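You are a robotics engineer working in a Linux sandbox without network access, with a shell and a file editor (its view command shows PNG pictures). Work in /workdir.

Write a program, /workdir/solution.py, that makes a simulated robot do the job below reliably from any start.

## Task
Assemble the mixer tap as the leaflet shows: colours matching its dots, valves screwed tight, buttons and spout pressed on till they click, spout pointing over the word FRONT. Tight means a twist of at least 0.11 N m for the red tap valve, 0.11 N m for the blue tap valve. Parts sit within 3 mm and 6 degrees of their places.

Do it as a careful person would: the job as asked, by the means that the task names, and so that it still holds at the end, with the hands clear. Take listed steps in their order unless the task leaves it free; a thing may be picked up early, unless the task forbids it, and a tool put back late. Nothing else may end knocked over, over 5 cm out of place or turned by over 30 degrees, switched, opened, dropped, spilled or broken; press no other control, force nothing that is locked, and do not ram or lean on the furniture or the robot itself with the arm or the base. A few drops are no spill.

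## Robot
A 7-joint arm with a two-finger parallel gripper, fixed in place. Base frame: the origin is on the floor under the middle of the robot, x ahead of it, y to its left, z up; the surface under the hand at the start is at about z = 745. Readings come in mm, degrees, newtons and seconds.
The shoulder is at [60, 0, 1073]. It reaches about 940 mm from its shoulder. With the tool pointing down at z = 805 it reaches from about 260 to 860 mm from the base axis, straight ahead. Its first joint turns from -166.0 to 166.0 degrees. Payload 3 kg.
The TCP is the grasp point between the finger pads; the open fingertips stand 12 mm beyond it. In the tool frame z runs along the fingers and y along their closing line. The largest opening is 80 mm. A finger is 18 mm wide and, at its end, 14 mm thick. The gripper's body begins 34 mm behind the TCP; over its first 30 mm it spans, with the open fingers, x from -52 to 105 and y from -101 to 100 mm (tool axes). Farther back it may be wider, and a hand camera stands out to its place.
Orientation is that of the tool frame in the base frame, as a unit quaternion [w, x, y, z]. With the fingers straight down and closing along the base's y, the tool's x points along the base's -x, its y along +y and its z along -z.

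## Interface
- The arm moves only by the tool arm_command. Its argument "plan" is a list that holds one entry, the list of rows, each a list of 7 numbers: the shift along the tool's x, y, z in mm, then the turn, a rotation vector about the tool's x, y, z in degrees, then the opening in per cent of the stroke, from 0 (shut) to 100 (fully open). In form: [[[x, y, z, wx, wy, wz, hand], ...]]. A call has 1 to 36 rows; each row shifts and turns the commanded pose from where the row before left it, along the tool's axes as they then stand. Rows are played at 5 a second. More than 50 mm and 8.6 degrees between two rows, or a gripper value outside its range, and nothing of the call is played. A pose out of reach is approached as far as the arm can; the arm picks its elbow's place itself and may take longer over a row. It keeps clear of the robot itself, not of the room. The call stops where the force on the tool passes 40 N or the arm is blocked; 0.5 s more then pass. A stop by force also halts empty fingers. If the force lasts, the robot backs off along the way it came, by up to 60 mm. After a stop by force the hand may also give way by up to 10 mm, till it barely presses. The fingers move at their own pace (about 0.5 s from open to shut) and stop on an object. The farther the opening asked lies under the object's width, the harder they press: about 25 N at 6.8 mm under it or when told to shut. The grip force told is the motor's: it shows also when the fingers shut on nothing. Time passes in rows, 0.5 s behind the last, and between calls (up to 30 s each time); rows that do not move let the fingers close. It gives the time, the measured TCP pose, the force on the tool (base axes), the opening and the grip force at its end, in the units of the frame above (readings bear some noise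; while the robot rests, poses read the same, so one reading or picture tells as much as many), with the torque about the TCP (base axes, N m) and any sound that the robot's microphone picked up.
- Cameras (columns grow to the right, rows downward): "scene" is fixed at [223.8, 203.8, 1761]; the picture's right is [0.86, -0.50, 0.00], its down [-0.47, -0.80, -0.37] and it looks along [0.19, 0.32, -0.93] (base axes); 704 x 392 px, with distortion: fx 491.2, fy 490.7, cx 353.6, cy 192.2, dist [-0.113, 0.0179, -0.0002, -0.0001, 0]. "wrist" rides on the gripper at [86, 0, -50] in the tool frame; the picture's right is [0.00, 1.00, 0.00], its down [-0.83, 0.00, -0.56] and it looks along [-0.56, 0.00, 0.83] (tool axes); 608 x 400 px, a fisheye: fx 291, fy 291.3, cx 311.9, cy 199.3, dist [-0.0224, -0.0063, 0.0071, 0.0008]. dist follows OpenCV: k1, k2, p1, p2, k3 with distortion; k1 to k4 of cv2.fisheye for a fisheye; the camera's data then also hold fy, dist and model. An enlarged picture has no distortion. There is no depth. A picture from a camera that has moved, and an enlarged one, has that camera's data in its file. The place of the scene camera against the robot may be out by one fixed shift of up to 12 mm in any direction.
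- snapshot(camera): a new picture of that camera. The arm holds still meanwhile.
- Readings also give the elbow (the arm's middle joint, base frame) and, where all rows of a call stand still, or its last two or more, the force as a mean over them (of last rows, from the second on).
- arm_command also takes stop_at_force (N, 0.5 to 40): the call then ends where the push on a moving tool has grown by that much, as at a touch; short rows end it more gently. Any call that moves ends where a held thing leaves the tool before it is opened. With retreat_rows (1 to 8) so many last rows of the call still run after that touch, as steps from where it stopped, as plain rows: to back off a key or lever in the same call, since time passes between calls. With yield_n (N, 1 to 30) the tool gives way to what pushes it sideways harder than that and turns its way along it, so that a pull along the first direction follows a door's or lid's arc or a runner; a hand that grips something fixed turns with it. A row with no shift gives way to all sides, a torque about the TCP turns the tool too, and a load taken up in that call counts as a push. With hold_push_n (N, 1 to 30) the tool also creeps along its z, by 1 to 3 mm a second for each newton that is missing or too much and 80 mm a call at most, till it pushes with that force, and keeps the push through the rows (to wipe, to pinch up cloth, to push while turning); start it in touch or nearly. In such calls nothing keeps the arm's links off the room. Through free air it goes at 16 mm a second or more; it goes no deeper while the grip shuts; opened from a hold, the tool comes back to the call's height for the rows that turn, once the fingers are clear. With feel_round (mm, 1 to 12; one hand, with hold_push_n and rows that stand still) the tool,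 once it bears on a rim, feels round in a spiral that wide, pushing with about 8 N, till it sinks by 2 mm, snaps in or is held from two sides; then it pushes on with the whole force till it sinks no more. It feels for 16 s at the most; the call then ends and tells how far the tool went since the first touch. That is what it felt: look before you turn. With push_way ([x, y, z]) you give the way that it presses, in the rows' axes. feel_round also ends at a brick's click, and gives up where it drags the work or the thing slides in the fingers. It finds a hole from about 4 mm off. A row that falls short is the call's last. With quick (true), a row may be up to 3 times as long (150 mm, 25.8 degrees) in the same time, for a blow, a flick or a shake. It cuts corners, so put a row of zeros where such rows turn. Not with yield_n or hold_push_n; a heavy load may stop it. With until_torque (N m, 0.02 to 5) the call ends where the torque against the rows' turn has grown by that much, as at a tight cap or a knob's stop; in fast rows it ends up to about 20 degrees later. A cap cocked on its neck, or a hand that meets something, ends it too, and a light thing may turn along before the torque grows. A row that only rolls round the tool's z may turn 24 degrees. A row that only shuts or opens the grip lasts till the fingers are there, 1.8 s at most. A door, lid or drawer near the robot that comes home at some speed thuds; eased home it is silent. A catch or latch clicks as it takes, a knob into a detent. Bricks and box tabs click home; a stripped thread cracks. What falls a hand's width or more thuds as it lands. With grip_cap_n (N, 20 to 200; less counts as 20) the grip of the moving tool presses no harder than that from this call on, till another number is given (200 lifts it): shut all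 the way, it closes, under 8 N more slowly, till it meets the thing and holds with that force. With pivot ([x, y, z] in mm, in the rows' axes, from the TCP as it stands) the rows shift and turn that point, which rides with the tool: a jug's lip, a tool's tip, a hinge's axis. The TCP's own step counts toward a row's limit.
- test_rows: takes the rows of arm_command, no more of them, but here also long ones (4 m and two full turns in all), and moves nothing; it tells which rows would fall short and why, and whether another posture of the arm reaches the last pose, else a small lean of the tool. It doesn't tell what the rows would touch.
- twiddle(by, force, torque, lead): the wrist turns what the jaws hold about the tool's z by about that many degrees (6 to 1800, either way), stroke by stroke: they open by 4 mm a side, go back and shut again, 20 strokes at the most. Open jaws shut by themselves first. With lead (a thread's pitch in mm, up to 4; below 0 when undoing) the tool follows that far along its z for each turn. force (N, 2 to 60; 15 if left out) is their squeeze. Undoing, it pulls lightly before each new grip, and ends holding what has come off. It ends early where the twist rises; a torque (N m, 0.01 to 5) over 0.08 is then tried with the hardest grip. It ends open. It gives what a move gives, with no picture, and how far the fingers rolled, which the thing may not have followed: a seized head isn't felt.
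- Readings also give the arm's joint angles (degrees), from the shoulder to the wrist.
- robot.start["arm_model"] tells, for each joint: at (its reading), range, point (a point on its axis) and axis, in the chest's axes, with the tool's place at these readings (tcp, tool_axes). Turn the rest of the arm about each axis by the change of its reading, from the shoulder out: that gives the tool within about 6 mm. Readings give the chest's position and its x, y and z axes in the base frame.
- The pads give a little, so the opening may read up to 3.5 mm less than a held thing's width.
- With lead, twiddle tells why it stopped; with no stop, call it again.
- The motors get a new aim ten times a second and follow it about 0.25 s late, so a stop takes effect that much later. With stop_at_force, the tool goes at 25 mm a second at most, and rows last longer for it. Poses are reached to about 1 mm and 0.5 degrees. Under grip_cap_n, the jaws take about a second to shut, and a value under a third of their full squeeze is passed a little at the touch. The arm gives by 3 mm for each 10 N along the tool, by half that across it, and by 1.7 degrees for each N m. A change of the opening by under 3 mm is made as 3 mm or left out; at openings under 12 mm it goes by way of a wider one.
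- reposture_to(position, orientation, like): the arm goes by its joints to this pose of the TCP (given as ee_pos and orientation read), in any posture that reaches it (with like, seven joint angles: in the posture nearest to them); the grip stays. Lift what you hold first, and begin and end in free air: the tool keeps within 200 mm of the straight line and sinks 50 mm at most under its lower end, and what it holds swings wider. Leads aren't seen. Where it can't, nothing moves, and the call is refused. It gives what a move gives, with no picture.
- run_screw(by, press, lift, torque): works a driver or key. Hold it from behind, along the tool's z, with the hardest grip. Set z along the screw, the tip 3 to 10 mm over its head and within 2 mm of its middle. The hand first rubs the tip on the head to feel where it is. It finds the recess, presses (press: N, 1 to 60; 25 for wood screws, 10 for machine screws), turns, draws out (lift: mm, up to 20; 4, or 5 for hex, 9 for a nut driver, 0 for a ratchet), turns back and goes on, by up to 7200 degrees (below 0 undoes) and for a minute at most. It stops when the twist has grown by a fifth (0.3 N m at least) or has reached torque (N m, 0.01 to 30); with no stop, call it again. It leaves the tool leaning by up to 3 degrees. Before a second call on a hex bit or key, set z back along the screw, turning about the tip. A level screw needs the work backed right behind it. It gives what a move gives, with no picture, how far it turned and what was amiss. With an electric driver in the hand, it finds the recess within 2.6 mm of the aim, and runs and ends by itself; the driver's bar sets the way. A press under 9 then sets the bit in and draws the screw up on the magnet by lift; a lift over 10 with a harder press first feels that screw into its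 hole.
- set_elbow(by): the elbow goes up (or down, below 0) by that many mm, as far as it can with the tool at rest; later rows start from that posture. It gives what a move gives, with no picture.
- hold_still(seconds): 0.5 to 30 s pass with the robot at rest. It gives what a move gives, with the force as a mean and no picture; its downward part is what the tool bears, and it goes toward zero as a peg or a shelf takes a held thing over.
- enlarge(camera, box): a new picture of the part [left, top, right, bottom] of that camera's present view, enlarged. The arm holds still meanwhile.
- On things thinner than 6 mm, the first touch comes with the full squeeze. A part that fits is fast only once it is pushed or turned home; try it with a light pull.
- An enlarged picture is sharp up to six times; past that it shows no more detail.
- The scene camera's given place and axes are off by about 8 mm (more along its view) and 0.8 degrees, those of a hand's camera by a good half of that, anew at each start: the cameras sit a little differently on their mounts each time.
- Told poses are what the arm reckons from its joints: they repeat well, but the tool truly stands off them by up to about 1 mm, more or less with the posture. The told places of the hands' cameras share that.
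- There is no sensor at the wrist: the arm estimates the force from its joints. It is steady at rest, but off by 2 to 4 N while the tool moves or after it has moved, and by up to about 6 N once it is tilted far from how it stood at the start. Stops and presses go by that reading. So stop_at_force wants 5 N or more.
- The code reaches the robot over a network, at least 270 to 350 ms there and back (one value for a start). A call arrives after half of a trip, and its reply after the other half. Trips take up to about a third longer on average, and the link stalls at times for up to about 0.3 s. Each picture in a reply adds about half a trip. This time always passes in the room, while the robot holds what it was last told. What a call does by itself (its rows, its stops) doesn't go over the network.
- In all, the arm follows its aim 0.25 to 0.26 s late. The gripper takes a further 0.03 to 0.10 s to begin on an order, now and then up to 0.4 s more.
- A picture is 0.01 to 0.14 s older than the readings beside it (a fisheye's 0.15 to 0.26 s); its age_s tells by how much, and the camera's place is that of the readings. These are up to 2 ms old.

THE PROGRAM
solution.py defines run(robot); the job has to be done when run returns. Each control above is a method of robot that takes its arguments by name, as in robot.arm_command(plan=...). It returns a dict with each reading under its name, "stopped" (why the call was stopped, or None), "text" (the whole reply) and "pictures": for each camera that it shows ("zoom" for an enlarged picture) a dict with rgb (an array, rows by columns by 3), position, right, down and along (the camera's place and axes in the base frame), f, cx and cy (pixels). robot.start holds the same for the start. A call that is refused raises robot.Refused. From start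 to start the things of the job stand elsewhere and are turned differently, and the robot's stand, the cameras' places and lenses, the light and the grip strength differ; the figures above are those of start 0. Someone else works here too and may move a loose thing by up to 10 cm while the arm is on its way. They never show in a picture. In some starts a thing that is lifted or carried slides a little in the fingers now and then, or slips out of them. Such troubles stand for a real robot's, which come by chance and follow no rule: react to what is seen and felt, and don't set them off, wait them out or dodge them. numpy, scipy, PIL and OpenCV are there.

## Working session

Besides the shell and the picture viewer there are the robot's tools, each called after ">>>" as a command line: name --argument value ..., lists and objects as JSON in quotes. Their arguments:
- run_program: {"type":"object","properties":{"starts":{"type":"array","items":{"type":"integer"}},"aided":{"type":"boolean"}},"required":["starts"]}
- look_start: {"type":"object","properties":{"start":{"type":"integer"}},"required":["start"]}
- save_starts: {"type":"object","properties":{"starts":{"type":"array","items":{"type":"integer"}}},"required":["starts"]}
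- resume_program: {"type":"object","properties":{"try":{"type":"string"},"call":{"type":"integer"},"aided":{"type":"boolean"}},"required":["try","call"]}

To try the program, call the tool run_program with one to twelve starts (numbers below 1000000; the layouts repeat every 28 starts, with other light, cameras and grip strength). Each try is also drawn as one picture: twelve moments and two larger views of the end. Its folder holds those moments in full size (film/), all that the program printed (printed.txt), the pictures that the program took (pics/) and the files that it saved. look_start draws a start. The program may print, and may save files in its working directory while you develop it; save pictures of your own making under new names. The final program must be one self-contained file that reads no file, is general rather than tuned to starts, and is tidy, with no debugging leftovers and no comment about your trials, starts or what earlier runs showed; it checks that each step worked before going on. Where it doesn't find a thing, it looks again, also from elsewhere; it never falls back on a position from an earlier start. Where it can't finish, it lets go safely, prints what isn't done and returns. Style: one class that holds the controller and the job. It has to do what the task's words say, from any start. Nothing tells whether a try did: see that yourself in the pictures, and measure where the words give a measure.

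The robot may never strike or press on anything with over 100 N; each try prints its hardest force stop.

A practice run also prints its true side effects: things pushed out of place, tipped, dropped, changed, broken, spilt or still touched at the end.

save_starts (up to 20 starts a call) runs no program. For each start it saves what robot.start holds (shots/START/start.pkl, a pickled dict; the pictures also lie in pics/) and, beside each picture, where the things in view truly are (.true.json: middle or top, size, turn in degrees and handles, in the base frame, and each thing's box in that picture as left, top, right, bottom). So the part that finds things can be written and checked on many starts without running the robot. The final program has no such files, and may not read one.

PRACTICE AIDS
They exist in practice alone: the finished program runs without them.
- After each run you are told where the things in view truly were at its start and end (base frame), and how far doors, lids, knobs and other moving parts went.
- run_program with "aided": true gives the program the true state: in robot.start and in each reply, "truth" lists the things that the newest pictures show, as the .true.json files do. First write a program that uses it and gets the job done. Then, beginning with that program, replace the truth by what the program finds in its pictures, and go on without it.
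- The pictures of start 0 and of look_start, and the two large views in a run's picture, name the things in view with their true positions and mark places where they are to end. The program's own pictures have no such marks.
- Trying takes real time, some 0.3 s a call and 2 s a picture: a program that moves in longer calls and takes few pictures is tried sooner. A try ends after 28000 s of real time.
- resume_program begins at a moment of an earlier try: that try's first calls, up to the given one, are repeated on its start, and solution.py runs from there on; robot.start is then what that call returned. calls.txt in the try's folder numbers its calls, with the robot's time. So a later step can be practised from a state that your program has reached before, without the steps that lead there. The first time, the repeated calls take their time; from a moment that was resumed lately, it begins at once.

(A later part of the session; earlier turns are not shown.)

```bash
cd /workdir; cat src/c_vision.py src/d_motion.py
```

```text
    # ---------------------------------------------------------------- seeing

    def develop(self, picture):
        """Turns a picture into maps of edge strength, one for each edge direction."""
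        rgb = np.asarray(picture["rgb"], np.uint8)
        axes = np.array([picture[k] for k in ("right", "down", "along")]).T
        told = frame(picture["position"], Rotation.from_matrix(axes).as_matrix())
        tone = np.log(rgb.astype(np.float32) + 24)

        def slopes(blur):
            soft = cv2.GaussianBlur(tone, (0, 0), blur)
            gx, gy = cv2.Sobel(soft, -1, 1, 0) / 8, cv2.Sobel(soft, -1, 0, 1) / 8
            return (gx * gx).sum(2), (gx * gy).sum(2), (gy * gy).sum(2)

        def across(square, way):
            c, s = np.float32(np.cos(way)), np.float32(np.sin(way))
            return np.sqrt(np.maximum(square[0] * c * c + 2 * square[1] * c * s + square[2] * s * s, 0))

        fine, broad = slopes(1.1), slopes(3.5)
        floor = 0.006 + 2 * np.median(np.sqrt(fine[0] + fine[2]))
        edges = []
        for way in np.arange(EDGE_WAYS) * np.pi / EDGE_WAYS:
            sharp = np.maximum(across(fine, way) - 0.7 * across(fine, way + np.pi / 2) - across(broad, way), 0)
            edges.append(np.uint8(255 * sharp / (sharp + floor) + 0.5))
        return Record(rgb=rgb, told=told, hand=told @ inverse(MOUNT), f=picture["f"], dist=picture.get("dist"),
                      centre=np.array([picture["cx"], picture["cy"]]), extent=np.array(rgb.shape[1::-1]),
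                      edges=np.array(edges), spread=0, widened=None,
                      fingers=finger_model(self.reading["opening"]))

    def camera(self, shot, fix=None):
        fix = self.camera_fix if fix is None else fix
        return shot.told @ frame(fix[:3], turn(fix[3:]))

    def eye(self, shot):
        return self.camera(shot)[:3, 3]

    @staticmethod
    def fisheye(shot, off_axis):
        return off_axis * np.polyval([*shot.dist[::-1], 1], off_axis ** 2)

    def project(self, shot, points, fix=None):
        v = put(inverse(self.camera(shot, fix)), points)
        if shot.dist is None:
            return shot.centre + shot.f * v[..., :2] / np.maximum(v[..., 2:], 1)
        off_axis = np.arctan2(length(v[..., :2]), v[..., 2])[..., None]
        return shot.centre + shot.f * unit(v[..., :2]) * self.fisheye(shot, off_axis)

    def ground(self, shot, pixels, height):
        """The points at that height which the pixels show."""
        offset = (pixels - shot.centre) / shot.f
        if shot.dist is not None:
            table = np.linspace(0, 1.4, 200)
            offset = unit(offset) * np.tan(np.interp(length(offset), self.fisheye(shot, table), table))[:, None]
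        rays = np.c_[offset, np.ones(len(offset))] @ self.camera(shot)[:3, :3].T
        return self.eye(shot) + rays * (height - self.eye(shot)[2]) / np.minimum(rays[:, 2:], -0.05)

    def in_view(self, shot, points):
        pixel = self.project(shot, points)
        return ((pixel > 3) & (pixel < shot.extent - 4)).all(-1)

    def tint(self, shot, colour):
        """How far each pixel has the colour, from 0 to 1."""
        r, g, b = cv2.split(cv2.GaussianBlur(shot.rgb, (0, 0), 0.8) / self.white + 6)
        if colour == "wood":
            return np.clip(np.minimum(r / b - 1.25, g / b - 1.1) / 0.1, 0, 1)
        return np.clip((r / np.maximum(g, b) - 1.45) / 0.4 if colour == "red" else (b / r - 1.15) / 0.25, 0, 1)

    def patches(self, shot, colour, height, least, most):
        """Rectangles round the patches of a colour, taken to lie at that height, with sides in range."""
        mask = np.uint8(self.tint(shot, colour) > 0.5)
        if colour == "wood":
            mask = cv2.morphologyEx(mask, cv2.MORPH_OPEN, np.ones((5, 5), np.uint8))
        found = []
        for border in cv2.findContours(mask, cv2.RETR_EXTERNAL, cv2.CHAIN_APPROX_NONE)[0]:
            top, foot = (cv2.convexHull(np.float32(self.ground(shot, border[:, 0], z)[:, :2]))
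                         for z in (height, height - BOARD))
            shared = cv2.intersectConvexConvex(top, foot)[1] if colour == "wood" and len(top) > 2 else None
            middle, sides, yaw = cv2.minAreaRect(top if shared is None else shared)
            if least < min(sides) and max(sides) < most:
                half = np.r_[sides, 0] / 2
                found.append(Record(at=np.r_[middle, height],
                                    hull=put(frame([*middle, height], turn(yaw * UP)), lid(-half, half))))
        return found

    def changes(self, before, now):
        """Spots of the table that differ between two pictures from the same place, as (strength, spot) pairs."""
        grid = put(self.body, np.mgrid[-330:270:2, -600:560:2, 8:9][..., 0].transpose(1, 2, 0))
        old, new = (cv2.remap(cv2.GaussianBlur(np.log(shot.rgb + np.float32(24)), (0, 0), 0.7),
                              np.float32(self.project(shot, grid)), None, cv2.INTER_LINEAR) for shot in (before, now))
        new -= cv2.GaussianBlur(new - old, (0, 0), 20)
        gap = np.maximum(new - cv2.dilate(old, None), cv2.erode(old, None) - new).max(2)
        valid = (self.in_view(now, grid) & (length(self.project(now, grid) - now.centre) < 0.97 * now.f)
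                 & (np.abs(length((grid - SHOULDER)[..., :2]) - 620) < 300))
        heat = cv2.GaussianBlur(np.maximum(gap - 0.04, 0) * valid, (0, 0), 4)
        peaks = (heat == cv2.dilate(heat, np.ones((25, 25)))) & (heat > 0.015)
        return list(zip(heat[peaks], grid[peaks]))

    def contour(self, shot, thing, pose, cover=()):
        """The thing's outline as the picture should show it at that pose."""
        eye = self.eye(shot)
        rows = outline(thing, put(inverse(pose), eye))
        framed = self.in_view(shot, put(pose, rows[:, :3]))
        rows = rows[framed][~hidden(thing, rows[framed, :3], put(inverse(pose), eye))]
        local, points = rows[:, :3], put(pose, rows[:, :3])
        pixel = self.project(shot, points)
        along = unit(self.project(shot, put(pose, local + 0.2 * rows[:, 3:])) - pixel)
        seen = np.ones(len(rows), bool)
        for other, place in (*cover, (shot.fingers, shot.hand)):
            if other is not thing:
                seen &= ~hidden(other, put(inverse(place), points), put(inverse(place), eye))
        normal = along[:, ::-1] * [1, -1]
        way = np.round(np.arctan2(normal[:, 1], normal[:, 0]) / np.pi * EDGE_WAYS).astype(int)
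        scale = length(self.project(shot, points + self.camera(shot)[:3, 0]) - pixel)
        return Record(local=local[seen], points=points[seen], pixel=pixel[seen], normal=normal[seen],
                      way=way[seen] % EDGE_WAYS, scale=scale[seen],
                      share=framed.mean() * seen.sum() / max(len(seen), 1))

    def rate(self, shot, thing, pose, changes, slack, cover=(), most=260, share=0.0):
        """Rates changes of the pose, from 0 to 1, by the edges that lie within slack of the outline."""
        line = self.contour(shot, thing, pose, cover)
        if len(line.way) < 12 or line.share < share:
            return np.zeros(len(changes))
        spread = max(1, int(2 ** np.round(np.log2(slack * np.median(line.scale)))))
        if spread != shot.spread:
            disc = cv2.getStructuringElement(cv2.MORPH_ELLIPSE, (2 * (spread // 2) + 1,) * 2)
            shot.widened = np.array([cv2.GaussianBlur(cv2.dilate(e, disc), (0, 0), spread / 2) for e in shot.edges])
            shot.spread = spread

        def pixels(points, some):
            moved = points + some[:, None, :3]
            if some[:, 3:].any():
                moved += np.cross(np.radians(some[:, None, 3:]), points - pose[:3, 3])
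            at = np.clip(self.project(shot, moved) + 0.5, 0, shot.extent - 1).astype(int)
            return at[..., 1], at[..., 0]

        picked = np.linspace(0, len(line.way) - 1, min(most, len(line.way))).astype(int)
        score = np.concatenate([shot.widened[(line.way[picked], *pixels(line.points[picked], some))].mean(1)
                                for some in np.array_split(changes, len(changes) // 500 + 1)]) / 255
        eye = put(inverse(pose), self.eye(shot))
        for colour, spots in thing.paint.items():
            spots = put(pose, spots[~hidden(thing, spots, eye) & self.in_view(shot, put(pose, spots))][::2])
            if len(spots):
                score *= 0.4 + 0.6 * np.minimum(2 * self.tint(shot, colour)[pixels(spots, changes)].mean(1), 1)
        return score

    def search(self, shots, thing, pose, ways, cover=()):
        """The best pose within about one unit of each of the given ways of changing it."""
        reach = length(ways[:, :3]) + np.radians(length(ways[:, 3:])) * thing.size / 3
        tries = self.chance.uniform(-1, 1, (3000, len(ways)))
        tries[0] = 0
        for slack in np.geomspace(np.clip(reach.max() / 8, 0.4, 2), 0.25, 5):
            score = sum(self.rate(shot, thing, pose, tries @ ways, slack, cover) for shot in shots)
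            best = tries[np.argsort(-score)[:25]]
            tries = np.repeat(best, 50, axis=0)
            tries[1:] += self.chance.normal(0, 0.7 * slack, tries[1:].shape) / np.minimum(reach, 6)
        return shifted(pose, best[0] @ ways)

    def trace(self, shot, thing, pose, window, cover=()):
        """Pairs each point of the outline with the nearest strong edge across it."""
        line = self.contour(shot, thing, pose, cover)
        steps = np.linspace(-1, 1, 31)
        span = np.maximum(window * line.scale, 1.5)
        probe = line.pixel[:, None] + (span[:, None] * steps)[..., None] * line.normal[:, None]
        ways = np.broadcast_to(line.way[:, None], probe.shape[:2])
        strength = ndimage.map_coordinates(shot.edges, [ways, probe[..., 1], probe[..., 0]], float, order=1) / 255
        peak = steps[(strength * (1 - 0.5 * steps ** 2)).argmax(1)]
        strength *= np.abs(steps - peak[:, None]) * span[:, None] < 1.6
        weight = strength ** 4 + 1e-12
        line.pixel = (probe * weight[..., None]).sum(1) / weight.sum(1)[:, None]
        line.weight = strength.max(1)
        return line

    def misfit(self, shot, line, pose, fix=None):
        gap = self.project(shot, put(pose, line.local), fix) - line.pixel
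        return (gap * line.normal).sum(1) / line.scale * line.weight

    def settle(self, shots, thing, pose, ways, cover=()):
        """Fits the pose to the edges of all the pictures; gives it with a score from 0 to 1."""
        for window in (1.0, 0.6, 0.4):
            lines = [(shot, self.trace(shot, thing, pose, window, cover)) for shot in shots]

            def misfits(amounts):
                moved = shifted(pose, amounts @ ways)
                return np.concatenate([self.misfit(*pair, moved) for pair in lines] + [0.3 * amounts])

            fit = least_squares(misfits, np.zeros(len(ways)), loss="cauchy", f_scale=0.1, max_nfev=12)
            pose = shifted(pose, fit.x @ ways)
        return pose, np.mean([self.rate(shot, thing, pose, np.zeros((1, 6)), 0.25, cover) for shot in shots])

    def match(self, shot, thing, pose, ways, cover=()):
        return self.settle([shot], thing, self.search([shot], thing, pose, ways, cover), ways, cover)

    def leeway(self, thing, pose, shift, tilt, depth=0, shot=None):
        """Ways of moving a thing freely about its middle, and along a picture's line of sight."""
        middle = put(pose, thing.middle)
        tilt *= min(1, 80 / thing.size)
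        round_part = all(abs(s.axis[2]) == 1 for s in thing.solids)
        ways = ways_of(shift, shift, shift, tilt, tilt, 0 if round_part else tilt, axes=pose,
                       pivot=middle - pose[:3, 3])
        return np.vstack([ways, np.r_[depth * unit(middle - self.eye(shot)), 0, 0, 0]]) if depth else ways

    def in_tap(self, thing, pose):
        """Whether the thing would overlap the tap at that pose."""
        return inside(self.tap, put(inverse(self.body) @ pose, thing.hull[thing.hull[:, 2] > 0][::3])).mean() > 0.1

    def distinct(self, thing, rated, count, apart):
        """The best of the (score, pose) pairs that are unlike each other and clear of the tap."""
        picked = []
        for _, pose in sorted(rated, key=lambda pair: -pair[0]):
            if len(picked) < count and all(
                    length(pose[:3, 3] - p[:3, 3]) > apart or length(turn_of(inverse(p) @ pose)) > 3 * apart
                    for p in picked) and not self.in_tap(thing, pose):
                picked.append(pose)
        return picked

    def scan(self, shot, thing, rest, middles, span, period, count):
        """Finds a thing that rests in a given way round some points; gives (pose, score) pairs, the best first."""
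        step = max(2.5, thing.size / 45)
        yaws = np.arange(0, max(period, 1), min(15, np.degrees(4 * step / thing.size)))
        tiles = max(1, round(span / max(45, thing.size / (4 if span > 100 else 2))))

        def peaks(pose, reach, count):
            across = np.arange(-reach, reach + 0.1, min(step, reach / 3))
            changes = np.array([[x, y, 0, 0, 0, 0] for x in across for y in across])
            score = self.rate(shot, thing, pose, changes, 0.7 * step, most=70, share=0.4)
            score -= 0.8 * ndimage.gaussian_filter(score.reshape(len(across), -1), 4).ravel() * (count > 1)
            for _ in range(count):
                yield score.max(), shifted(pose, changes[score.argmax()])
                score[length(changes - changes[score.argmax()]) < 20] = -1

        rough, found = [], []
        for middle, (i, j), yaw in product(middles, np.ndindex(tiles, tiles), yaws):
            tile = middle + span * ((2 * np.array([i, j, 0]) + 1) / tiles - 1) * [1, 1, 0]
            rough += peaks(frame(tile, turn(yaw * UP)) @ rest, span / tiles, 2)
        finer = [next(peaks(pose, 1.5 * step, 1)) for pose in self.distinct(thing, rough, 10 * count, step)]
        for pose in self.distinct(thing, finer, count, 3 * step):
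            ways = ways_of(2 * step, 2 * step, 0, 0, 0, period and min(15, np.degrees(4 * step / thing.size)),
                           pivot=pose[:3, :3] @ thing.middle)
            pose, score = self.match(shot, thing, pose, ways)
            found.append((pose, score * min(1, self.contour(shot, thing, pose).share / 0.7)))
        return sorted(found, key=lambda pair: -pair[1])

    def pin_down(self, shots, thing, pose):
        """Climbs from a rough pose of a thing that may lie anyhow to the best one for two pictures."""
        start = self.search(shots[1:], thing, pose, self.leeway(thing, pose, 1, 6, 18, shots[0]))
        pose, score = self.settle(shots, thing, start, self.leeway(thing, start, 2, 5))
        for _ in range(6 if score > 0.2 else 0):
            start = self.search(shots, thing, pose, self.leeway(thing, pose, 2, 16, 6, shots[0]))
            other, better = self.settle(shots, thing, start, self.leeway(thing, start, 2, 5))
            if better < score + 0.01:
                break
            pose, score = other, better
        return pose, score

    # ---------------------------------------------------------------- moving

    def measured(self):
        axes = Rotation.from_quat(np.roll(self.reading["orientation"], -1)).as_matrix()
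        return frame(self.reading["ee_pos"], axes)

    def note(self, reply):
        """Keeps the readings of a reply, listens for a snap and notices a lost part."""
        self.reading = {**self.reading, **reply}
        self.snapped |= any(word in line for line in reply["text"].splitlines()
                            if line.startswith("heard") for word in ("snap", "click"))
        if self.held and (self.reading["opening"] < self.held.width / 2 or "left the tool" in reply["text"]):
            self.lose()
        return reply["stopped"]

    def lose(self):
        """Notes where to look for the part that has slipped out."""
        self.tool = self.measured()
        part, here = self.held.part, self.tool[:3, 3]
        self.held = part.pose = None
        seat = self.seat_of(part)
        part.lead, part.stray = here, part.stray and here[2] < TABLE + 80
        part.on_tap = raised(seat, 5) if length((seat[:3, 3] - here)[:2]) < 60 else None
        raise Trouble(f"the {part.name} slipped out of the fingers")

    def rows(self, poses):
        steps = [inverse(a) @ b for a, b in zip([self.tool, *poses], poses)]
        return [[*map(float, np.r_[s[:3, 3], turn_of(s)]), float(self.jaws / 0.8)] for s in steps]

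    def play(self, poses, **options):
        """Takes the tool through the poses; gives the reason if it was stopped."""
        for first in range(0, len(poses), 36):
            batch = poses[first:first + 36]
            stopped = self.note(self.robot.arm_command(plan=[self.rows(batch)], **options))
            if "out of reach" in self.reading["text"]:
                stopped = stopped or "out of reach"
            self.tool = self.measured() if stopped else batch[-1]
            if stopped:
                return stopped
        return None

    @staticmethod
    def bearing(point):
        return heading(point - SHOULDER)

    def state(self, pose, roll=-45):
        """Place, tilt and yaw of a tool pose; the yaw is unwound to suit that angle of the last joint."""
        tilt, middle = swing(-UP, pose[:3, 2]), self.bearing(pose[:3, 3]) + 180 - roll
        return np.r_[pose[:3, 3], tilt, middle + wrap(heading(turn(-tilt) @ pose[:3, 0]) - middle)]

    def path(self, goals, pace=45.0):
        """Eases from goal to goal, turning the way round that keeps the last joint within its range."""
        poses, a = [], self.state(self.tool, self.reading["joint angles"][6])
        pace = min(pace, 30) if self.held else pace
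        for b in map(self.state, goals):
            if abs(wrap(b[6] - a[6])) < 10 and length(b[:2] - a[:2]) < 70:
                b[6] = a[6] + wrap(b[6] - a[6])
            rows = max(length(b[:3] - a[:3]) / pace, (length(b[3:6] - a[3:6]) + abs(b[6] - a[6])) / 8.2)
            weights = np.ones(int(rows) + 1) if rows < 1.5 else np.r_[0.3, 0.7, np.ones(int(rows) - 1), 0.7, 0.3]
            states = a + (b - a) * np.cumsum(weights / weights.sum())[:, None]
            poses += poses[-1:] + [frame(s[:3], turn(s[3:6]) @ pointing(s[6])) for s in states]
            a = b
        return poses

    def move(self, *goals, pace=45.0, **options):
        return self.play(self.path(goals, pace), **options)

    def rise(self, height, **options):
        return self.move(raised(self.tool, height), **options)

    def feel_to(self, goal):
        """Goes slowly toward the goal; True if the tool met something."""
        return bool(self.move(goal, pace=8, stop_at_force=14))

    def depth(self, pose):
        """How far the hand and what it holds reach below the TCP at that pose."""
        points = corners(hand_boxes(self.reading["opening"]))
        if self.held:
            points = np.r_[points, put(self.held.pose, self.held.part.model.hull)]
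        return -(points @ pose[2, :3]).min()

    def level(self, goal):
        """The TCP's height at which it can go to the goal above all that stands on the table."""
        tallest = 185 if any(p.kind == "spout" and p.on_tap is not None for p in self.parts) else 140
        return TABLE + tallest + 20 + max(map(self.depth, self.path([self.tool, goal])))

    def aloft(self, pose, level):
        """The pose lifted to that level, and drawn toward the shoulder as far as the arm needs it."""
        pose = raised(pose, max(0, level - pose[2, 3]))
        inward = unit((SHOULDER - pose[:3, 3]) * [1, 1, 0])
        return next((p for p in (frame(d * inward) @ pose for d in range(0, 200, 4)) if self.spans(p)), pose)

    def detour(self, start, end):
        """Poses in front of the tap by which the held part goes round tall things instead of over them."""
        line = np.linspace(start, end, 40)[:, :2, 3]
        line = line[np.minimum(length(line - line[0]), length(line - line[-1])) > 60]
        points = self.obstacles(self.held.part, start[:3, 3], 800)
        if not len(line) or cKDTree(points[points[:, 2] > TABLE + 58, :2]).query(line)[0].min() > 25:
            return []
        poses = []
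        for pose in (start, end):
            at = put(self.body, put(inverse(self.body), pose[:3, 3]) * [0, 0.9, 1] - 145 * X)
            poses.append(frame(at, turn((self.bearing(at) - self.bearing(pose[:3, 3])) * UP) @ pose[:3, :3]))
        return poses

    def route(self, goal):
        """The poses by which the tool goes to the goal, or to a safe level over it."""
        lifted, over = (self.aloft(pose, self.level(goal)) for pose in (self.tool, goal))
        return ([lifted] * bool(lifted[2, 3] > self.tool[2, 3] + 1)
                + (self.detour(lifted, over) if self.held else []) + [over])

    def skim(self, poses, goal):
        """The poses lowered so that the held part passes just above what stands below it."""
        def cells(points):
            return tuple(np.clip(points[:, :2] / 5 + 250, 0, 499).astype(int).T)

        points = np.concatenate([self.obstacles(self.held.part, goal[:3, 3], 900),
                                 *(board.hull + 115 * UP for board in self.boards if not board.surveyed)])
        tops = np.full((500, 500), TABLE + 15.0)
        np.maximum.at(tops, cells(points), points[:, 2])
        tops = ndimage.maximum_filter(tops, 11) + 24
        skin = np.concatenate([put(self.held.pose, self.held.part.model.hull),
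                               *(lid(*box) for box in hand_boxes(self.held.width))])
        needs = [self.tool[2, 3]]
        for pose in poses:
            points = put(pose, skin)
            needs.append(pose[2, 3] + (tops[cells(points)] - points[:, 2]).max())
        needs[-1] = max(needs[-1], goal[2, 3])
        rows = np.arange(len(needs))
        heights = (needs - 15 * np.maximum(np.abs(rows - rows[1:, None]) - 1, 0)).max(1)
        return [raised(pose, min(0, height - pose[2, 3])) for pose, height in zip(poses, heights)]

    def travel(self, goal):
        poses = self.path(self.route(goal))
        stopped = self.play(self.skim(poses, goal) if self.held else poses)
        if stopped:
            raise Trouble(f"the arm was stopped on its way: {stopped}")

    def can_go(self, goal):
        """Asks the robot whether its joints allow the whole way to the goal."""
        poses = self.path([*self.route(goal), goal])
        reply = self.robot.test_rows(plan=[self.rows(poses[::-1][::len(poses) // 36 + 1][::-1])])
        self.log("test", reply["text"][:110])
        return "would fall short" not in reply

    def set_jaws(self, opening):
        self.jaws = float(np.clip(opening, 0, 80))
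        self.play([self.tool])
        return self.reading["opening"]

    def push(self):
        """The upward force on the resting tool."""
        self.note(self.robot.hold_still(seconds=0.5))
        return self.reading["force"][2]

    @staticmethod
    def spans(pose):
        """Whether the wrist stays within the arm's length."""
        arm = pose[:3, 3] - 207 * pose[:3, 2] - SHOULDER
        along = arm @ pose[:3, 2]
        return np.hypot(along, np.sqrt(arm @ arm - along ** 2) - 88) < 708

    def reachable(self, pose):
        """Whether the arm is long enough and the last joint stays within its range."""
        yaw = heading(turn(swing(pose[:3, 2], -UP)) @ pose[:3, 0])
        return self.spans(pose) and abs(wrap(yaw - self.bearing(pose[:3, 3]) - 45)) > 11

    def close_up(self, point, span):
        """An enlarged picture of all that lies within span of the point."""
        self.lens.told = self.tool @ MOUNT
        half = min(self.lens.f * np.arctan2(span, length(point - self.eye(self.lens))), self.lens.extent[1] / 2)
        middle = np.clip(self.project(self.lens, point), half, self.lens.extent - half)
        self.note(self.robot.enlarge(camera="wrist", box=[int(v) for v in (*(middle - half), *(middle + half))]))
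        return self.develop(self.reading["pictures"]["zoom"])

    def look_down(self, point, span, aside=0.0):
        """An enlarged picture from above the point, or from so far to its left."""
        outward = self.bearing(point)
        eye = np.r_[point[:2], np.clip(point[2], TABLE + 16, TABLE + 40) + 265] + aside * turn(outward * UP) @ Y
        for lean in range(28, 72, 4):
            axes = pointing(outward + 180 * (length((point - SHOULDER)[:2]) < 500), lean)
            goal = frame(eye - axes @ MOUNT[:3, 3], axes)
            if self.reachable(goal):
                self.travel(goal)
                return self.close_up(point, span)
        raise Trouble("a place to look at is out of reach")

    def overview(self, bearing):
        """A wide picture of the table in that direction, taken with the arm in its plain posture."""
        goal = frame(SHOULDER + turn(bearing * UP) @ [490, 0, 15], pointing(bearing + 180))
        self.jaws = 0.0 if self.held else 80.0
        self.move(self.aloft(self.tool, self.level(goal)), goal)
        if length((self.tool - goal)[:3, 3]) > 5 or np.abs(self.reading["joint angles"][2::2]).max() > 25:
            self.note(self.robot.reposture_to(
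                position=goal[:3, 3].tolist(), like=[float(bearing), 10, 0, 110, 0, 60, 0],
                orientation=np.roll(Rotation.from_matrix(goal[:3, :3]).as_quat(), 1).tolist()))
            self.tool = self.measured()
        self.note(self.robot.snapshot(camera="wrist"))
        return self.develop(self.reading["pictures"]["wrist"])
```

```bash
cd /workdir; sed -n 1,360p src/e_job.py
```

```text
    # ---------------------------------------------------------------- finding

    def bodies_in(self, shot):
        """Fits the tap to each pair of a red and a blue dot; gives (pose, score) pairs, the best first."""
        found = []
        reds, blues = ([p.at for p in self.patches(shot, c, TABLE + 12, 6, 36)] for c in ("red", "blue"))
        for red in reds:
            for blue in blues:
                if abs(length(red - blue) - 180) < 15:
                    axes = turn((heading(red - blue) - 90) * UP)
                    pose = frame((red + blue) / 2 + axes @ [41, 0, -12], axes)
                    found.append(self.match(shot, self.tap, pose, ways_of(8, 8, 8, 0, 0, 3)))
        self.log("body", [(p[:3, 3], s) for p, s in found])
        return sorted(found, key=lambda pair: -pair[1])

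    def find_body(self):
        first = np.clip(self.bearing(self.tool[:3, 3]), -50, 50)
        bearings = sorted((b for b in first + np.arange(-140, 141, 35) if abs(b) < 90),
                          key=lambda b: abs(b - first) + abs(b) / 4)
        for bearing in bearings + [b - 17 for b in bearings]:
            shot = self.overview(bearing)
            typical = np.median(shot.rgb[60:260, 150:450], axis=(0, 1))
            self.white = np.float32(typical / typical.mean())
            for pose, score in self.bodies_in(shot)[:2]:
                if score > 0.3 and self.calibrate(raised(pose, TABLE - pose[2, 3])):
                    self.outlook = self.bearing(self.body[:3, 3])
                    return
        raise Trouble("the tap body was not found")

    def calibrate(self, body):
        """Measures the body and the camera's true place from several sides; False if it is not there."""
        ahead, pairs = heading(body[:3, 0]), []
        self.jaws = 70.0
        for side, yaw, back, height in ((1, 180, 30, 190), (1, 270, 0, 90), (1, 0, 0, 90),
                                        (0, 0, 54, 130), (-1, 0, 40, 190), (-1, 0, 0, 90)):
            top = put(body, [0, side * 90, 62])
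            axes = pointing(ahead + yaw)
            if self.move(frame(top + height * UP - back * axes[:, 0], axes)):
                return False
            if not pairs:
                shot = self.close_up(self.tool[:3, 3], 56)
                fingers = Record(**vars(shot.fingers))
                pose, score = self.match(shot, fingers, shot.hand, ways_of(11, 11, 11))
                self.log("fingers", score, self.show(shot, fingers, pose))
                self.camera_fix[:3] += (shot.hand - pose)[:3, 3] @ shot.told[:3, :3]
                pairs.append([shot, fingers, shot.hand])
            shot = self.close_up(top - 18 * UP, 62 if side else 115)
            span = 14 if len(pairs) == 1 else 6
            pose, score = self.match(shot, BODY, body, ways_of(span, span, 3, 0, 0, 1.5))
            self.log("view", pose[:3, 3], score, self.show(shot, BODY, pose))
            if score > 0.3:
                pairs.append([shot, BODY, pose])
                body = frame([*pose[:2, 3], TABLE], body[:3, :3])
            elif len(pairs) == 1:
                return False
        if len(pairs) < 5:
            return False
        for window in (0.8, 0.8, 0.5, 0.4):
            lines = [self.trace(shot, thing, pose, window) for shot, thing, pose in pairs]

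            def poses(x):
                moved = shifted(body, np.r_[x[6:9], 0, 0, x[9]])
                return [moved if thing is BODY else pose for _, thing, pose in pairs]

            def misfits(x):
                return np.concatenate([self.misfit(pair[0], line, pose, x[:6])
                                       for pair, line, pose in zip(pairs, lines, poses(x))] + [0.02 * x])

            fit = least_squares(misfits, np.r_[self.camera_fix, 0, 0, 0, 0], loss="soft_l1", f_scale=0.3)
            self.camera_fix = fit.x[:6]
            for pair, pose in zip(pairs, poses(fit.x)):
                pair[2] = pose
            body = pairs[-1][2]
        self.body, self.ahead = body, heading(body[:3, 0])
        self.log("calibrated", self.camera_fix, body[:3, 3], self.ahead, fit.fun.std())
        return True

    def seat_of(self, part):
        return self.body @ frame([0, part.side * 90, part.seat])

    def take_stock(self, aside=0):
        """Looks over the table: follows the tap if it has moved, and finds the wooden holders."""
        shot = self.overview(self.outlook + aside)
        ways = ways_of(5, 5, 0, 0, 0, 2)
        pose, score = self.match(shot, self.tap, self.body, ways)
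        for other, _ in self.bodies_in(shot)[:2] if score < 0.4 else []:
            pose, score = max((pose, score), self.match(
                shot, self.tap, raised(other, self.body[2, 3] - other[2, 3]), ways), key=lambda pair: pair[1])
        self.log("stock", (pose - self.body)[:3, 3], heading(pose[:3, 0]) - self.ahead, score, self.show(shot, self.tap, pose))
        if score > 0.3 and length(put(pose, BODY.hull) - put(self.body, BODY.hull)).max() > 5:
            self.body, self.ahead = pose, heading(pose[:3, 0])
        level = self.body[2, 3] + BOARD
        spots = [p.at for c in ("red", "blue") for p in self.patches(shot, c, level + 10, 4, 50)]
        self.boards = [b for b in self.patches(shot, "wood", level, 90, 300) if length(b.at - SHOULDER) < 1050]
        for board in self.boards:
            board.coloured, board.surveyed = sum(length(board.at - spot) < 110 for spot in spots), False
        self.log("boards", [(b.at, int(b.coloured)) for b in self.boards])
        return shot

    def follow_tap(self, shots, cover):
        """Corrects the tap's place from close pictures; False if it does not show near that place."""
        start = self.search(shots, self.tap, self.body, ways_of(3, 3), cover)
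        pose, score = self.settle(shots, self.tap, start, ways_of(3, 3), cover)
        self.log("target", (pose - self.body)[:3, 3], score, self.show(shots[0], self.tap, pose))
        if score > 0.28:
            self.body = pose
        return score > 0.28

    def survey(self, board, holder):
        """Looks at a board from above and notes where the parts of that holder stand on it."""
        for _ in range(3):
            shot = self.look_down(board.at, 155, self.chance.uniform(-25, 25))
            tops = self.patches(shot, "wood", board.at[2], 70, 300)
            if not tops:
                break
            before, top = board.at, min(tops, key=lambda t: length(t.at - board.at))
            board.at, board.hull = top.at, top.hull
            if length(board.at - before) < 35:
                break
        waiting = [p for p in self.parts if not p.done and p.holder == holder]
        scans, options = {}, []
        for part in waiting:
            if id(part.model) not in scans:
                rest = frame(np.r_[-part.model.middle[:2], part.rest])
                scans[id(part.model)] = self.scan(shot, part.model, rest, [board.at], 105, part.period, 6)
                self.log("scan", part.name, [(p[:3, 3], s) for p, s in scans[id(part.model)][:3]],
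                         [self.show(shot, part.model, p) for p, s in scans[id(part.model)][:1]])
            options += [(score, pose, part) for pose, score in scans[id(part.model)] if score > 0.3]
            part.pose, part.stray = None, False
        for _, pose, part in sorted(options, key=lambda option: -option[0]):
            if part.pose is None and not self.ruled_out(part, pose):
                part.pose = pose
                if part.kind == "spout":
                    self.post = put(pose, ring(7, (-135, 0, 47), count=8))
        return shot

    def ruled_out(self, part, pose):
        """Whether something else is known to stand there, or closer looks have twice found nothing there."""
        at = put(pose, part.model.middle)
        others = [put(self.seat_of(p) if p.done else p.pose, p.model.middle) for p in self.parts
                  if p is not part and (p.kind == part.kind if p.done else p.pose is not None)]
        return (sum(length(at - miss) < 6 for miss in part.misses) > 1
                or any(length(at - other) < 14 for other in others)
                or self.in_tap(part.model, pose))

    def grounded(self, thing, pose):
        """The pose set exactly on the table, if it is nearly there."""
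        gap = put(pose, thing.hull)[:, 2].min() - self.body[2, 3]
        return raised(pose, -gap) if abs(gap) < 5 else pose

    def rests(self, part, pose):
        """Whether the part would lie on the table, or on something known, at that pose."""
        hull = put(pose, part.model.hull)
        gap = hull[:, 2].min() - self.body[2, 3]
        foot = hull[hull[:, 2] < hull[:, 2].min() + 3]
        return abs(gap) < 5 or 0 < gap < 70 and cKDTree(self.obstacles(part, hull[0])).query(foot)[0].min() < 7

    def look_on_holders(self, part, aside):
        """Looks for the part on the holders; these are sought afresh if a side to look from is given."""
        if aside is not None:
            self.take_stock(aside)
        for board in sorted(self.boards, key=lambda b: b.coloured, reverse=not part.holder)[:3]:
            shot = self.survey(board, part.holder)
            if part.pose is not None:
                board.surveyed = True
                return shot
        return None

    def look_on_tap(self, part, expected):
        """Looks from two sides for the part standing on the tap, at about the expected pose."""
        thing, shots = part.model, []
        for yaw in self.chance.uniform(-15, 0) + np.array([0, -70]):
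            goal = frame(put(expected, part.grip) + 58 * UP, pointing(self.ahead + yaw))
            if not shots and length((goal - self.tool)[:2, 3]) > 30:
                self.travel(goal)
            self.move(goal)
            shots.append(self.close_up(put(expected, np.array(part.grip) / 2), 24 + 0.45 * thing.size))
        before = self.body
        self.follow_tap(shots, [(thing, expected)])
        expected, cover = self.body @ inverse(before) @ expected, [(self.tap, self.body)]
        spin = {"valve": 30, "handle": 8, "spout": 4}.get(part.kind, 0)
        for tilt, drop in ((0, 7), (4, 16)):
            starts = [self.search([shot], thing, expected, ways_of(0.7, 0.7, drop, tilt, tilt, spin), cover)
                      for shot in shots]
            pose, score = max((self.settle(shots, thing, start, ways_of(1, 1, 2, 1, 1, min(spin, 2)), cover)
                               for start in (expected, *starts)), key=lambda pair: pair[1])
            off = inverse(self.seat_of(part)) @ pose
            self.log("seat", off[:3, 3], turn_of(off), score, self.show(shots[0], thing, pose), self.show(shots[1], thing, pose))
            if score > 0.33 and off[2, 3] > -3:
                part.pose, part.stray, part.on_tap = pose, True, pose
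                part.fixed |= part.kind == "valve" and off[2, 3] < 7.5 and angle(off[:3, 2], UP) < 3
                return shots[0]
        return None

    def look_around(self, part, spots, span):
        """Looks from two sides for the part, which may rest anyhow at about the height of one of the spots."""
        thing, middle, cover = part.model, np.mean(spots, axis=0), [(self.tap, self.body)]
        field = span + 20 + 0.5 * thing.size + length(spots[0][:2] - middle[:2])
        shot = self.look_down(middle, field, self.chance.uniform(30, 60))
        found = [self.match(shot, thing, pose, self.leeway(thing, pose, 1.5, 10, 18, shot))
                 for (tilt, spin), some in product(part.stances, filter(len, (spots[:1], spots[1:])))
                 for pose, _ in self.scan(shot, thing, stance(thing, tilt, spin), some, span,
                                          360 if tilt % 180 else part.period, 2)]
        found = [(score, pose) for pose, score in found if score > part.sure - 0.08
                 and not self.ruled_out(part, pose) and self.contour(shot, thing, pose, cover).share > 0.5]
        found = self.distinct(thing, found, 7, 3)
        self.log("around", spots[0], len(spots), [len(found)], self.show(shot, thing, found[0] if found else frame(middle)))
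        if not found:
            return None
        other = self.look_down(middle, field, -90)
        found = [self.pin_down([shot, other], thing, pose) for pose in found]
        for pose, score in sorted(found, key=lambda pair: -pair[1]):
            self.log("stray", pose[:3, 3], pose[:3, 2], score, self.rests(part, pose), self.ruled_out(part, pose), self.show(other, thing, pose))
            if score > part.sure and self.rests(part, pose) and not self.ruled_out(part, pose):
                part.pose, part.stray = self.grounded(thing, pose), True
                return other
        return None

    def perches(self, part, spot, eye):
        """The points on a line of sight to the table that lie just over the table or over something known."""
        points = [spot + (eye - spot) * rise / (eye - spot)[2] - 4 * UP for rise in (0, 24, 48, 72)]
        return [p for p in points if p is points[0] or (self.obstacles(part, p, 35)[:, 2] > p[2] - 17).any()]

    def new_spots(self, part, before, least, aside=0):
        """Where the table has changed since that picture, the likeliest places for the part first."""
        shot = self.overview(self.outlook + aside) if aside else self.take_stock()
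        lead = self.body[:3, 3] if part.lead is None else part.lead
        changes = sorted((change for change in self.changes(before, shot) if change[0] > least),
                         key=lambda change: length(change[1] - lead) / 150 - np.log(change[0]))
        self.log("changes", aside, [(100 * h, s[:2]) for h, s in changes[:8]])
        spots = [self.perches(part, spot, self.eye(shot)) for _, spot in changes]
        return [perches for perches in spots if len(perches) == 1][:3] if aside else spots[:6]

    def looks(self, part):
        """The places to look for the part, the likeliest first, as (method, arguments...)."""
        near, lead = 22 + 0.3 * part.model.size, part.lead

        def changed(*since):
            return [(self.look_around, perches, near) for perches in self.new_spots(part, *since)]

        if part.on_tap is not None:
            yield self.look_on_tap, part.on_tap
        elif lead is not None and part.stray:
            yield self.look_around, self.perches(part, np.r_[lead[:2], TABLE + 8], lead + 500 * UP), near
        elif lead is None or any(length((board.at - lead)[:2]) < 100 for board in self.boards):
            yield self.look_on_holders, None
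        for least, aside in ((0.06, 0), (0.02, 20), (0, -20)):
            yield from changed(self.last_view, least)
            if part.on_tap is not None:
                yield self.look_on_tap, raised(self.seat_of(part), 4)
            yield self.look_on_holders, aside
            for way, view in self.first_views.items():
                yield from changed(view, least, way)
            for x, y in product((20, -160, 170), (200, -200, 0, 400, -400)) if aside > 0 else []:
                yield self.look_around, [put(self.body, [x, y, 12])], 110

    def find(self, part):
        """Finds the part; gives the picture in which it was seen."""
        for look, *arguments in self.looks(part):
            if self.reading["t"] > self.deadline:
                break
            try:
                shot = look(part, *arguments)
                if shot and look != self.look_on_tap:
                    part.on_tap, part.fixed, part.fast = None, False, False
                    part.lead = put(part.pose, part.model.middle) if part.stray else None
                if shot:
                    return shot
            except Trouble as trouble:
                print(f"While looking for the {part.name}: {trouble}.")
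        raise Trouble(f"the {part.name} was not found")

    # ---------------------------------------------------------------- taking

    def obstacles(self, part, near, radius=260):
        """Points that fill all that is known to stand near a place, but for the part itself."""
        points = np.concatenate([put(self.body, self.tap.hull), self.post, *(board.hull for board in self.boards),
                                 *(put(p.pose, p.model.hull) for p in self.parts
                                   if p is not part and p.pose is not None)])
        foot = LEAFLET
        if part.pose is not None:
            foot = max(foot, 2 + (put(inverse(self.body) @ part.pose, part.model.hull) @ [1, 0, -SLOPE]).max())
        leaflet = [(foot + SLOPE * z, y, z) for y in range(-160, 340, 15) for z in range(10, 270, 15)]
        points = np.concatenate([put(self.body, leaflet)] + [points - drop * UP for drop in (0, 14, 28, 45, 70, 95)])
        return points[(points[:, 2] > TABLE) & (length((points - near)[:, :2]) < radius)]

    def clear(self, tool, opening, obstacles):
        """Whether the hand is clear of the table and of the obstacles at that pose."""
        boxes = hand_boxes(opening)
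        if put(tool, corners(boxes))[:, 2].min() < self.body[2, 3] + 1:
            return False
        local = put(inverse(tool), obstacles)
        local = local[(local[:, 2] < 13) & (np.abs(local[:, :2]) < 108).all(1)]
        return not any(((local > low) & (local < high)).all(1).any() for low, high in boxes)

    def upright_grasps(self, part, pose, grip):
        """The ways of gripping a part that stands, as (cost, place, tool axes)."""
        up, outward = pose[:3, 2], self.bearing(pose[:3, 3])
        own = heading(pose[:3, 0]) if part.period else outward
        wish = {"valve": outward - 70, "handle": outward - 70, "spout": own}.get(part.kind, outward)
        slope = turn(swing(UP, up) * (angle(up, UP) > 6))
        for yaw in own + np.arange(0, 360, min(part.period, 180) or 15):
            for lean in range(-30 if part.stray else 0, 46 if grip or part.stray or not part.holder else 1, 3):
                cost = max(lean, -2 * lean) * (3 if part.period else 1) + abs(wrap(yaw - wish)) / 8
                yield cost, put(pose, grip or part.grip) + abs(lean) / 14 * UP, slope @ pointing(yaw, lean)

    def fallen_grasps(self, part, pose):
        """The ways of gripping a part that does not stand; those that serve to stand it up cost least."""
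        handy = self.bearing(pose[:3, 3]) + SLANT
        for rank, (place, along) in enumerate(part.holds):
            along = pose[:3, :3] @ along
            level = abs(along[2]) < 0.9
            for yaw in heading(along) + np.arange(0, 360, 180 if level else 20):
                for lean, cant in product((49, 44, 38, 30, 20, 10, 0, -10, -20), (0, 15, -15, 30, -30)):
                    axes = turn(cant * along if level else 0 * UP) @ pointing(yaw, lean)
                    gain = angle(pose[:3, 2], UP) - angle(pose[:3, 2], -axes[:, 2])
                    cost = 49 - gain if gain > 35 and not rank else 100 + 20 * rank + abs(lean)
                    yield cost + abs(cant) + abs(wrap(yaw - handy)) / 30, put(pose, place), axes

    def true_grasps(self, part, pose, grip=None):
        """Grasps within reach that leave the part as it is, the handiest first."""
        stands = angle(pose[:3, 2], UP) < 30
        options = self.upright_grasps(part, pose, grip) if stands else self.fallen_grasps(part, pose)
        for _, place, axes in sorted(options, key=lambda option: option[0]):
            tool = frame(place, axes)
            if self.reachable(tool) and self.reachable(raised(tool, 55 if part.stray else 140)):
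                for height in range(3) if stands else range(0, 9, 2):
                    yield Record(tool=raised(tool, height), opening=part.width + 14, rough=False, stands=stands)

    def rough_grasps(self, part, pose):
        """Grasps from any side, which may turn the part and serve only to get it out into the open."""
        hull, options = put(pose, part.model.hull), []
        for (place, _), yaw, lean in product(part.holds, range(0, 360, 10), range(-32, 57, 8)):
            tool = frame(put(pose, place), pointing(yaw, lean))
            x, y, _ = put(inverse(tool), hull).T
            y = y[(np.abs(x) < 11) & (np.abs(y) < 45)]
            if np.ptp(y) < 70 and self.reachable(tool) and self.reachable(raised(tool, 55)):
                options.append((np.ptp(y) + abs(lean) / 2, np.ptp(y), tool @ frame((y.min() + y.max()) / 2 * Y)))
        for _, width, tool in sorted(options, key=lambda option: option[0]):
            for height in range(0, 13, 3):
                yield Record(tool=raised(tool, height), opening=width + 8, rough=True, stands=False)

    def grasp_for(self, part, pose, grip=None):
        """The handiest grasp that is clear of all else, or None."""
        around = self.obstacles(part, pose[:3, 3], 320)
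        with_part = np.r_[around, put(pose, part.model.hull)]
        grasps = chain(self.true_grasps(part, pose, grip), self.rough_grasps(part, pose) if part.stray else [])
        return next((g for g in grasps if self.clear(g.tool, g.opening, around if g.stands else with_part)
                     and (not part.stray or self.untried(part, g.tool) and self.can_go(g.tool))), None)

    @staticmethod
    def untried(part, tool):
        return all(length((tool - other)[:3, 3]) > 12 or length(turn_of(inverse(other) @ tool)) > 14
                   for other in part.failed)

    def look_closer(self, part, shot):
        """Measures the part anew from the hand's present place; gives its pose and that picture."""
        thing, pose = part.model, part.pose
        near = self.close_up(put(pose, thing.middle), 22 + 0.45 * thing.size)
```

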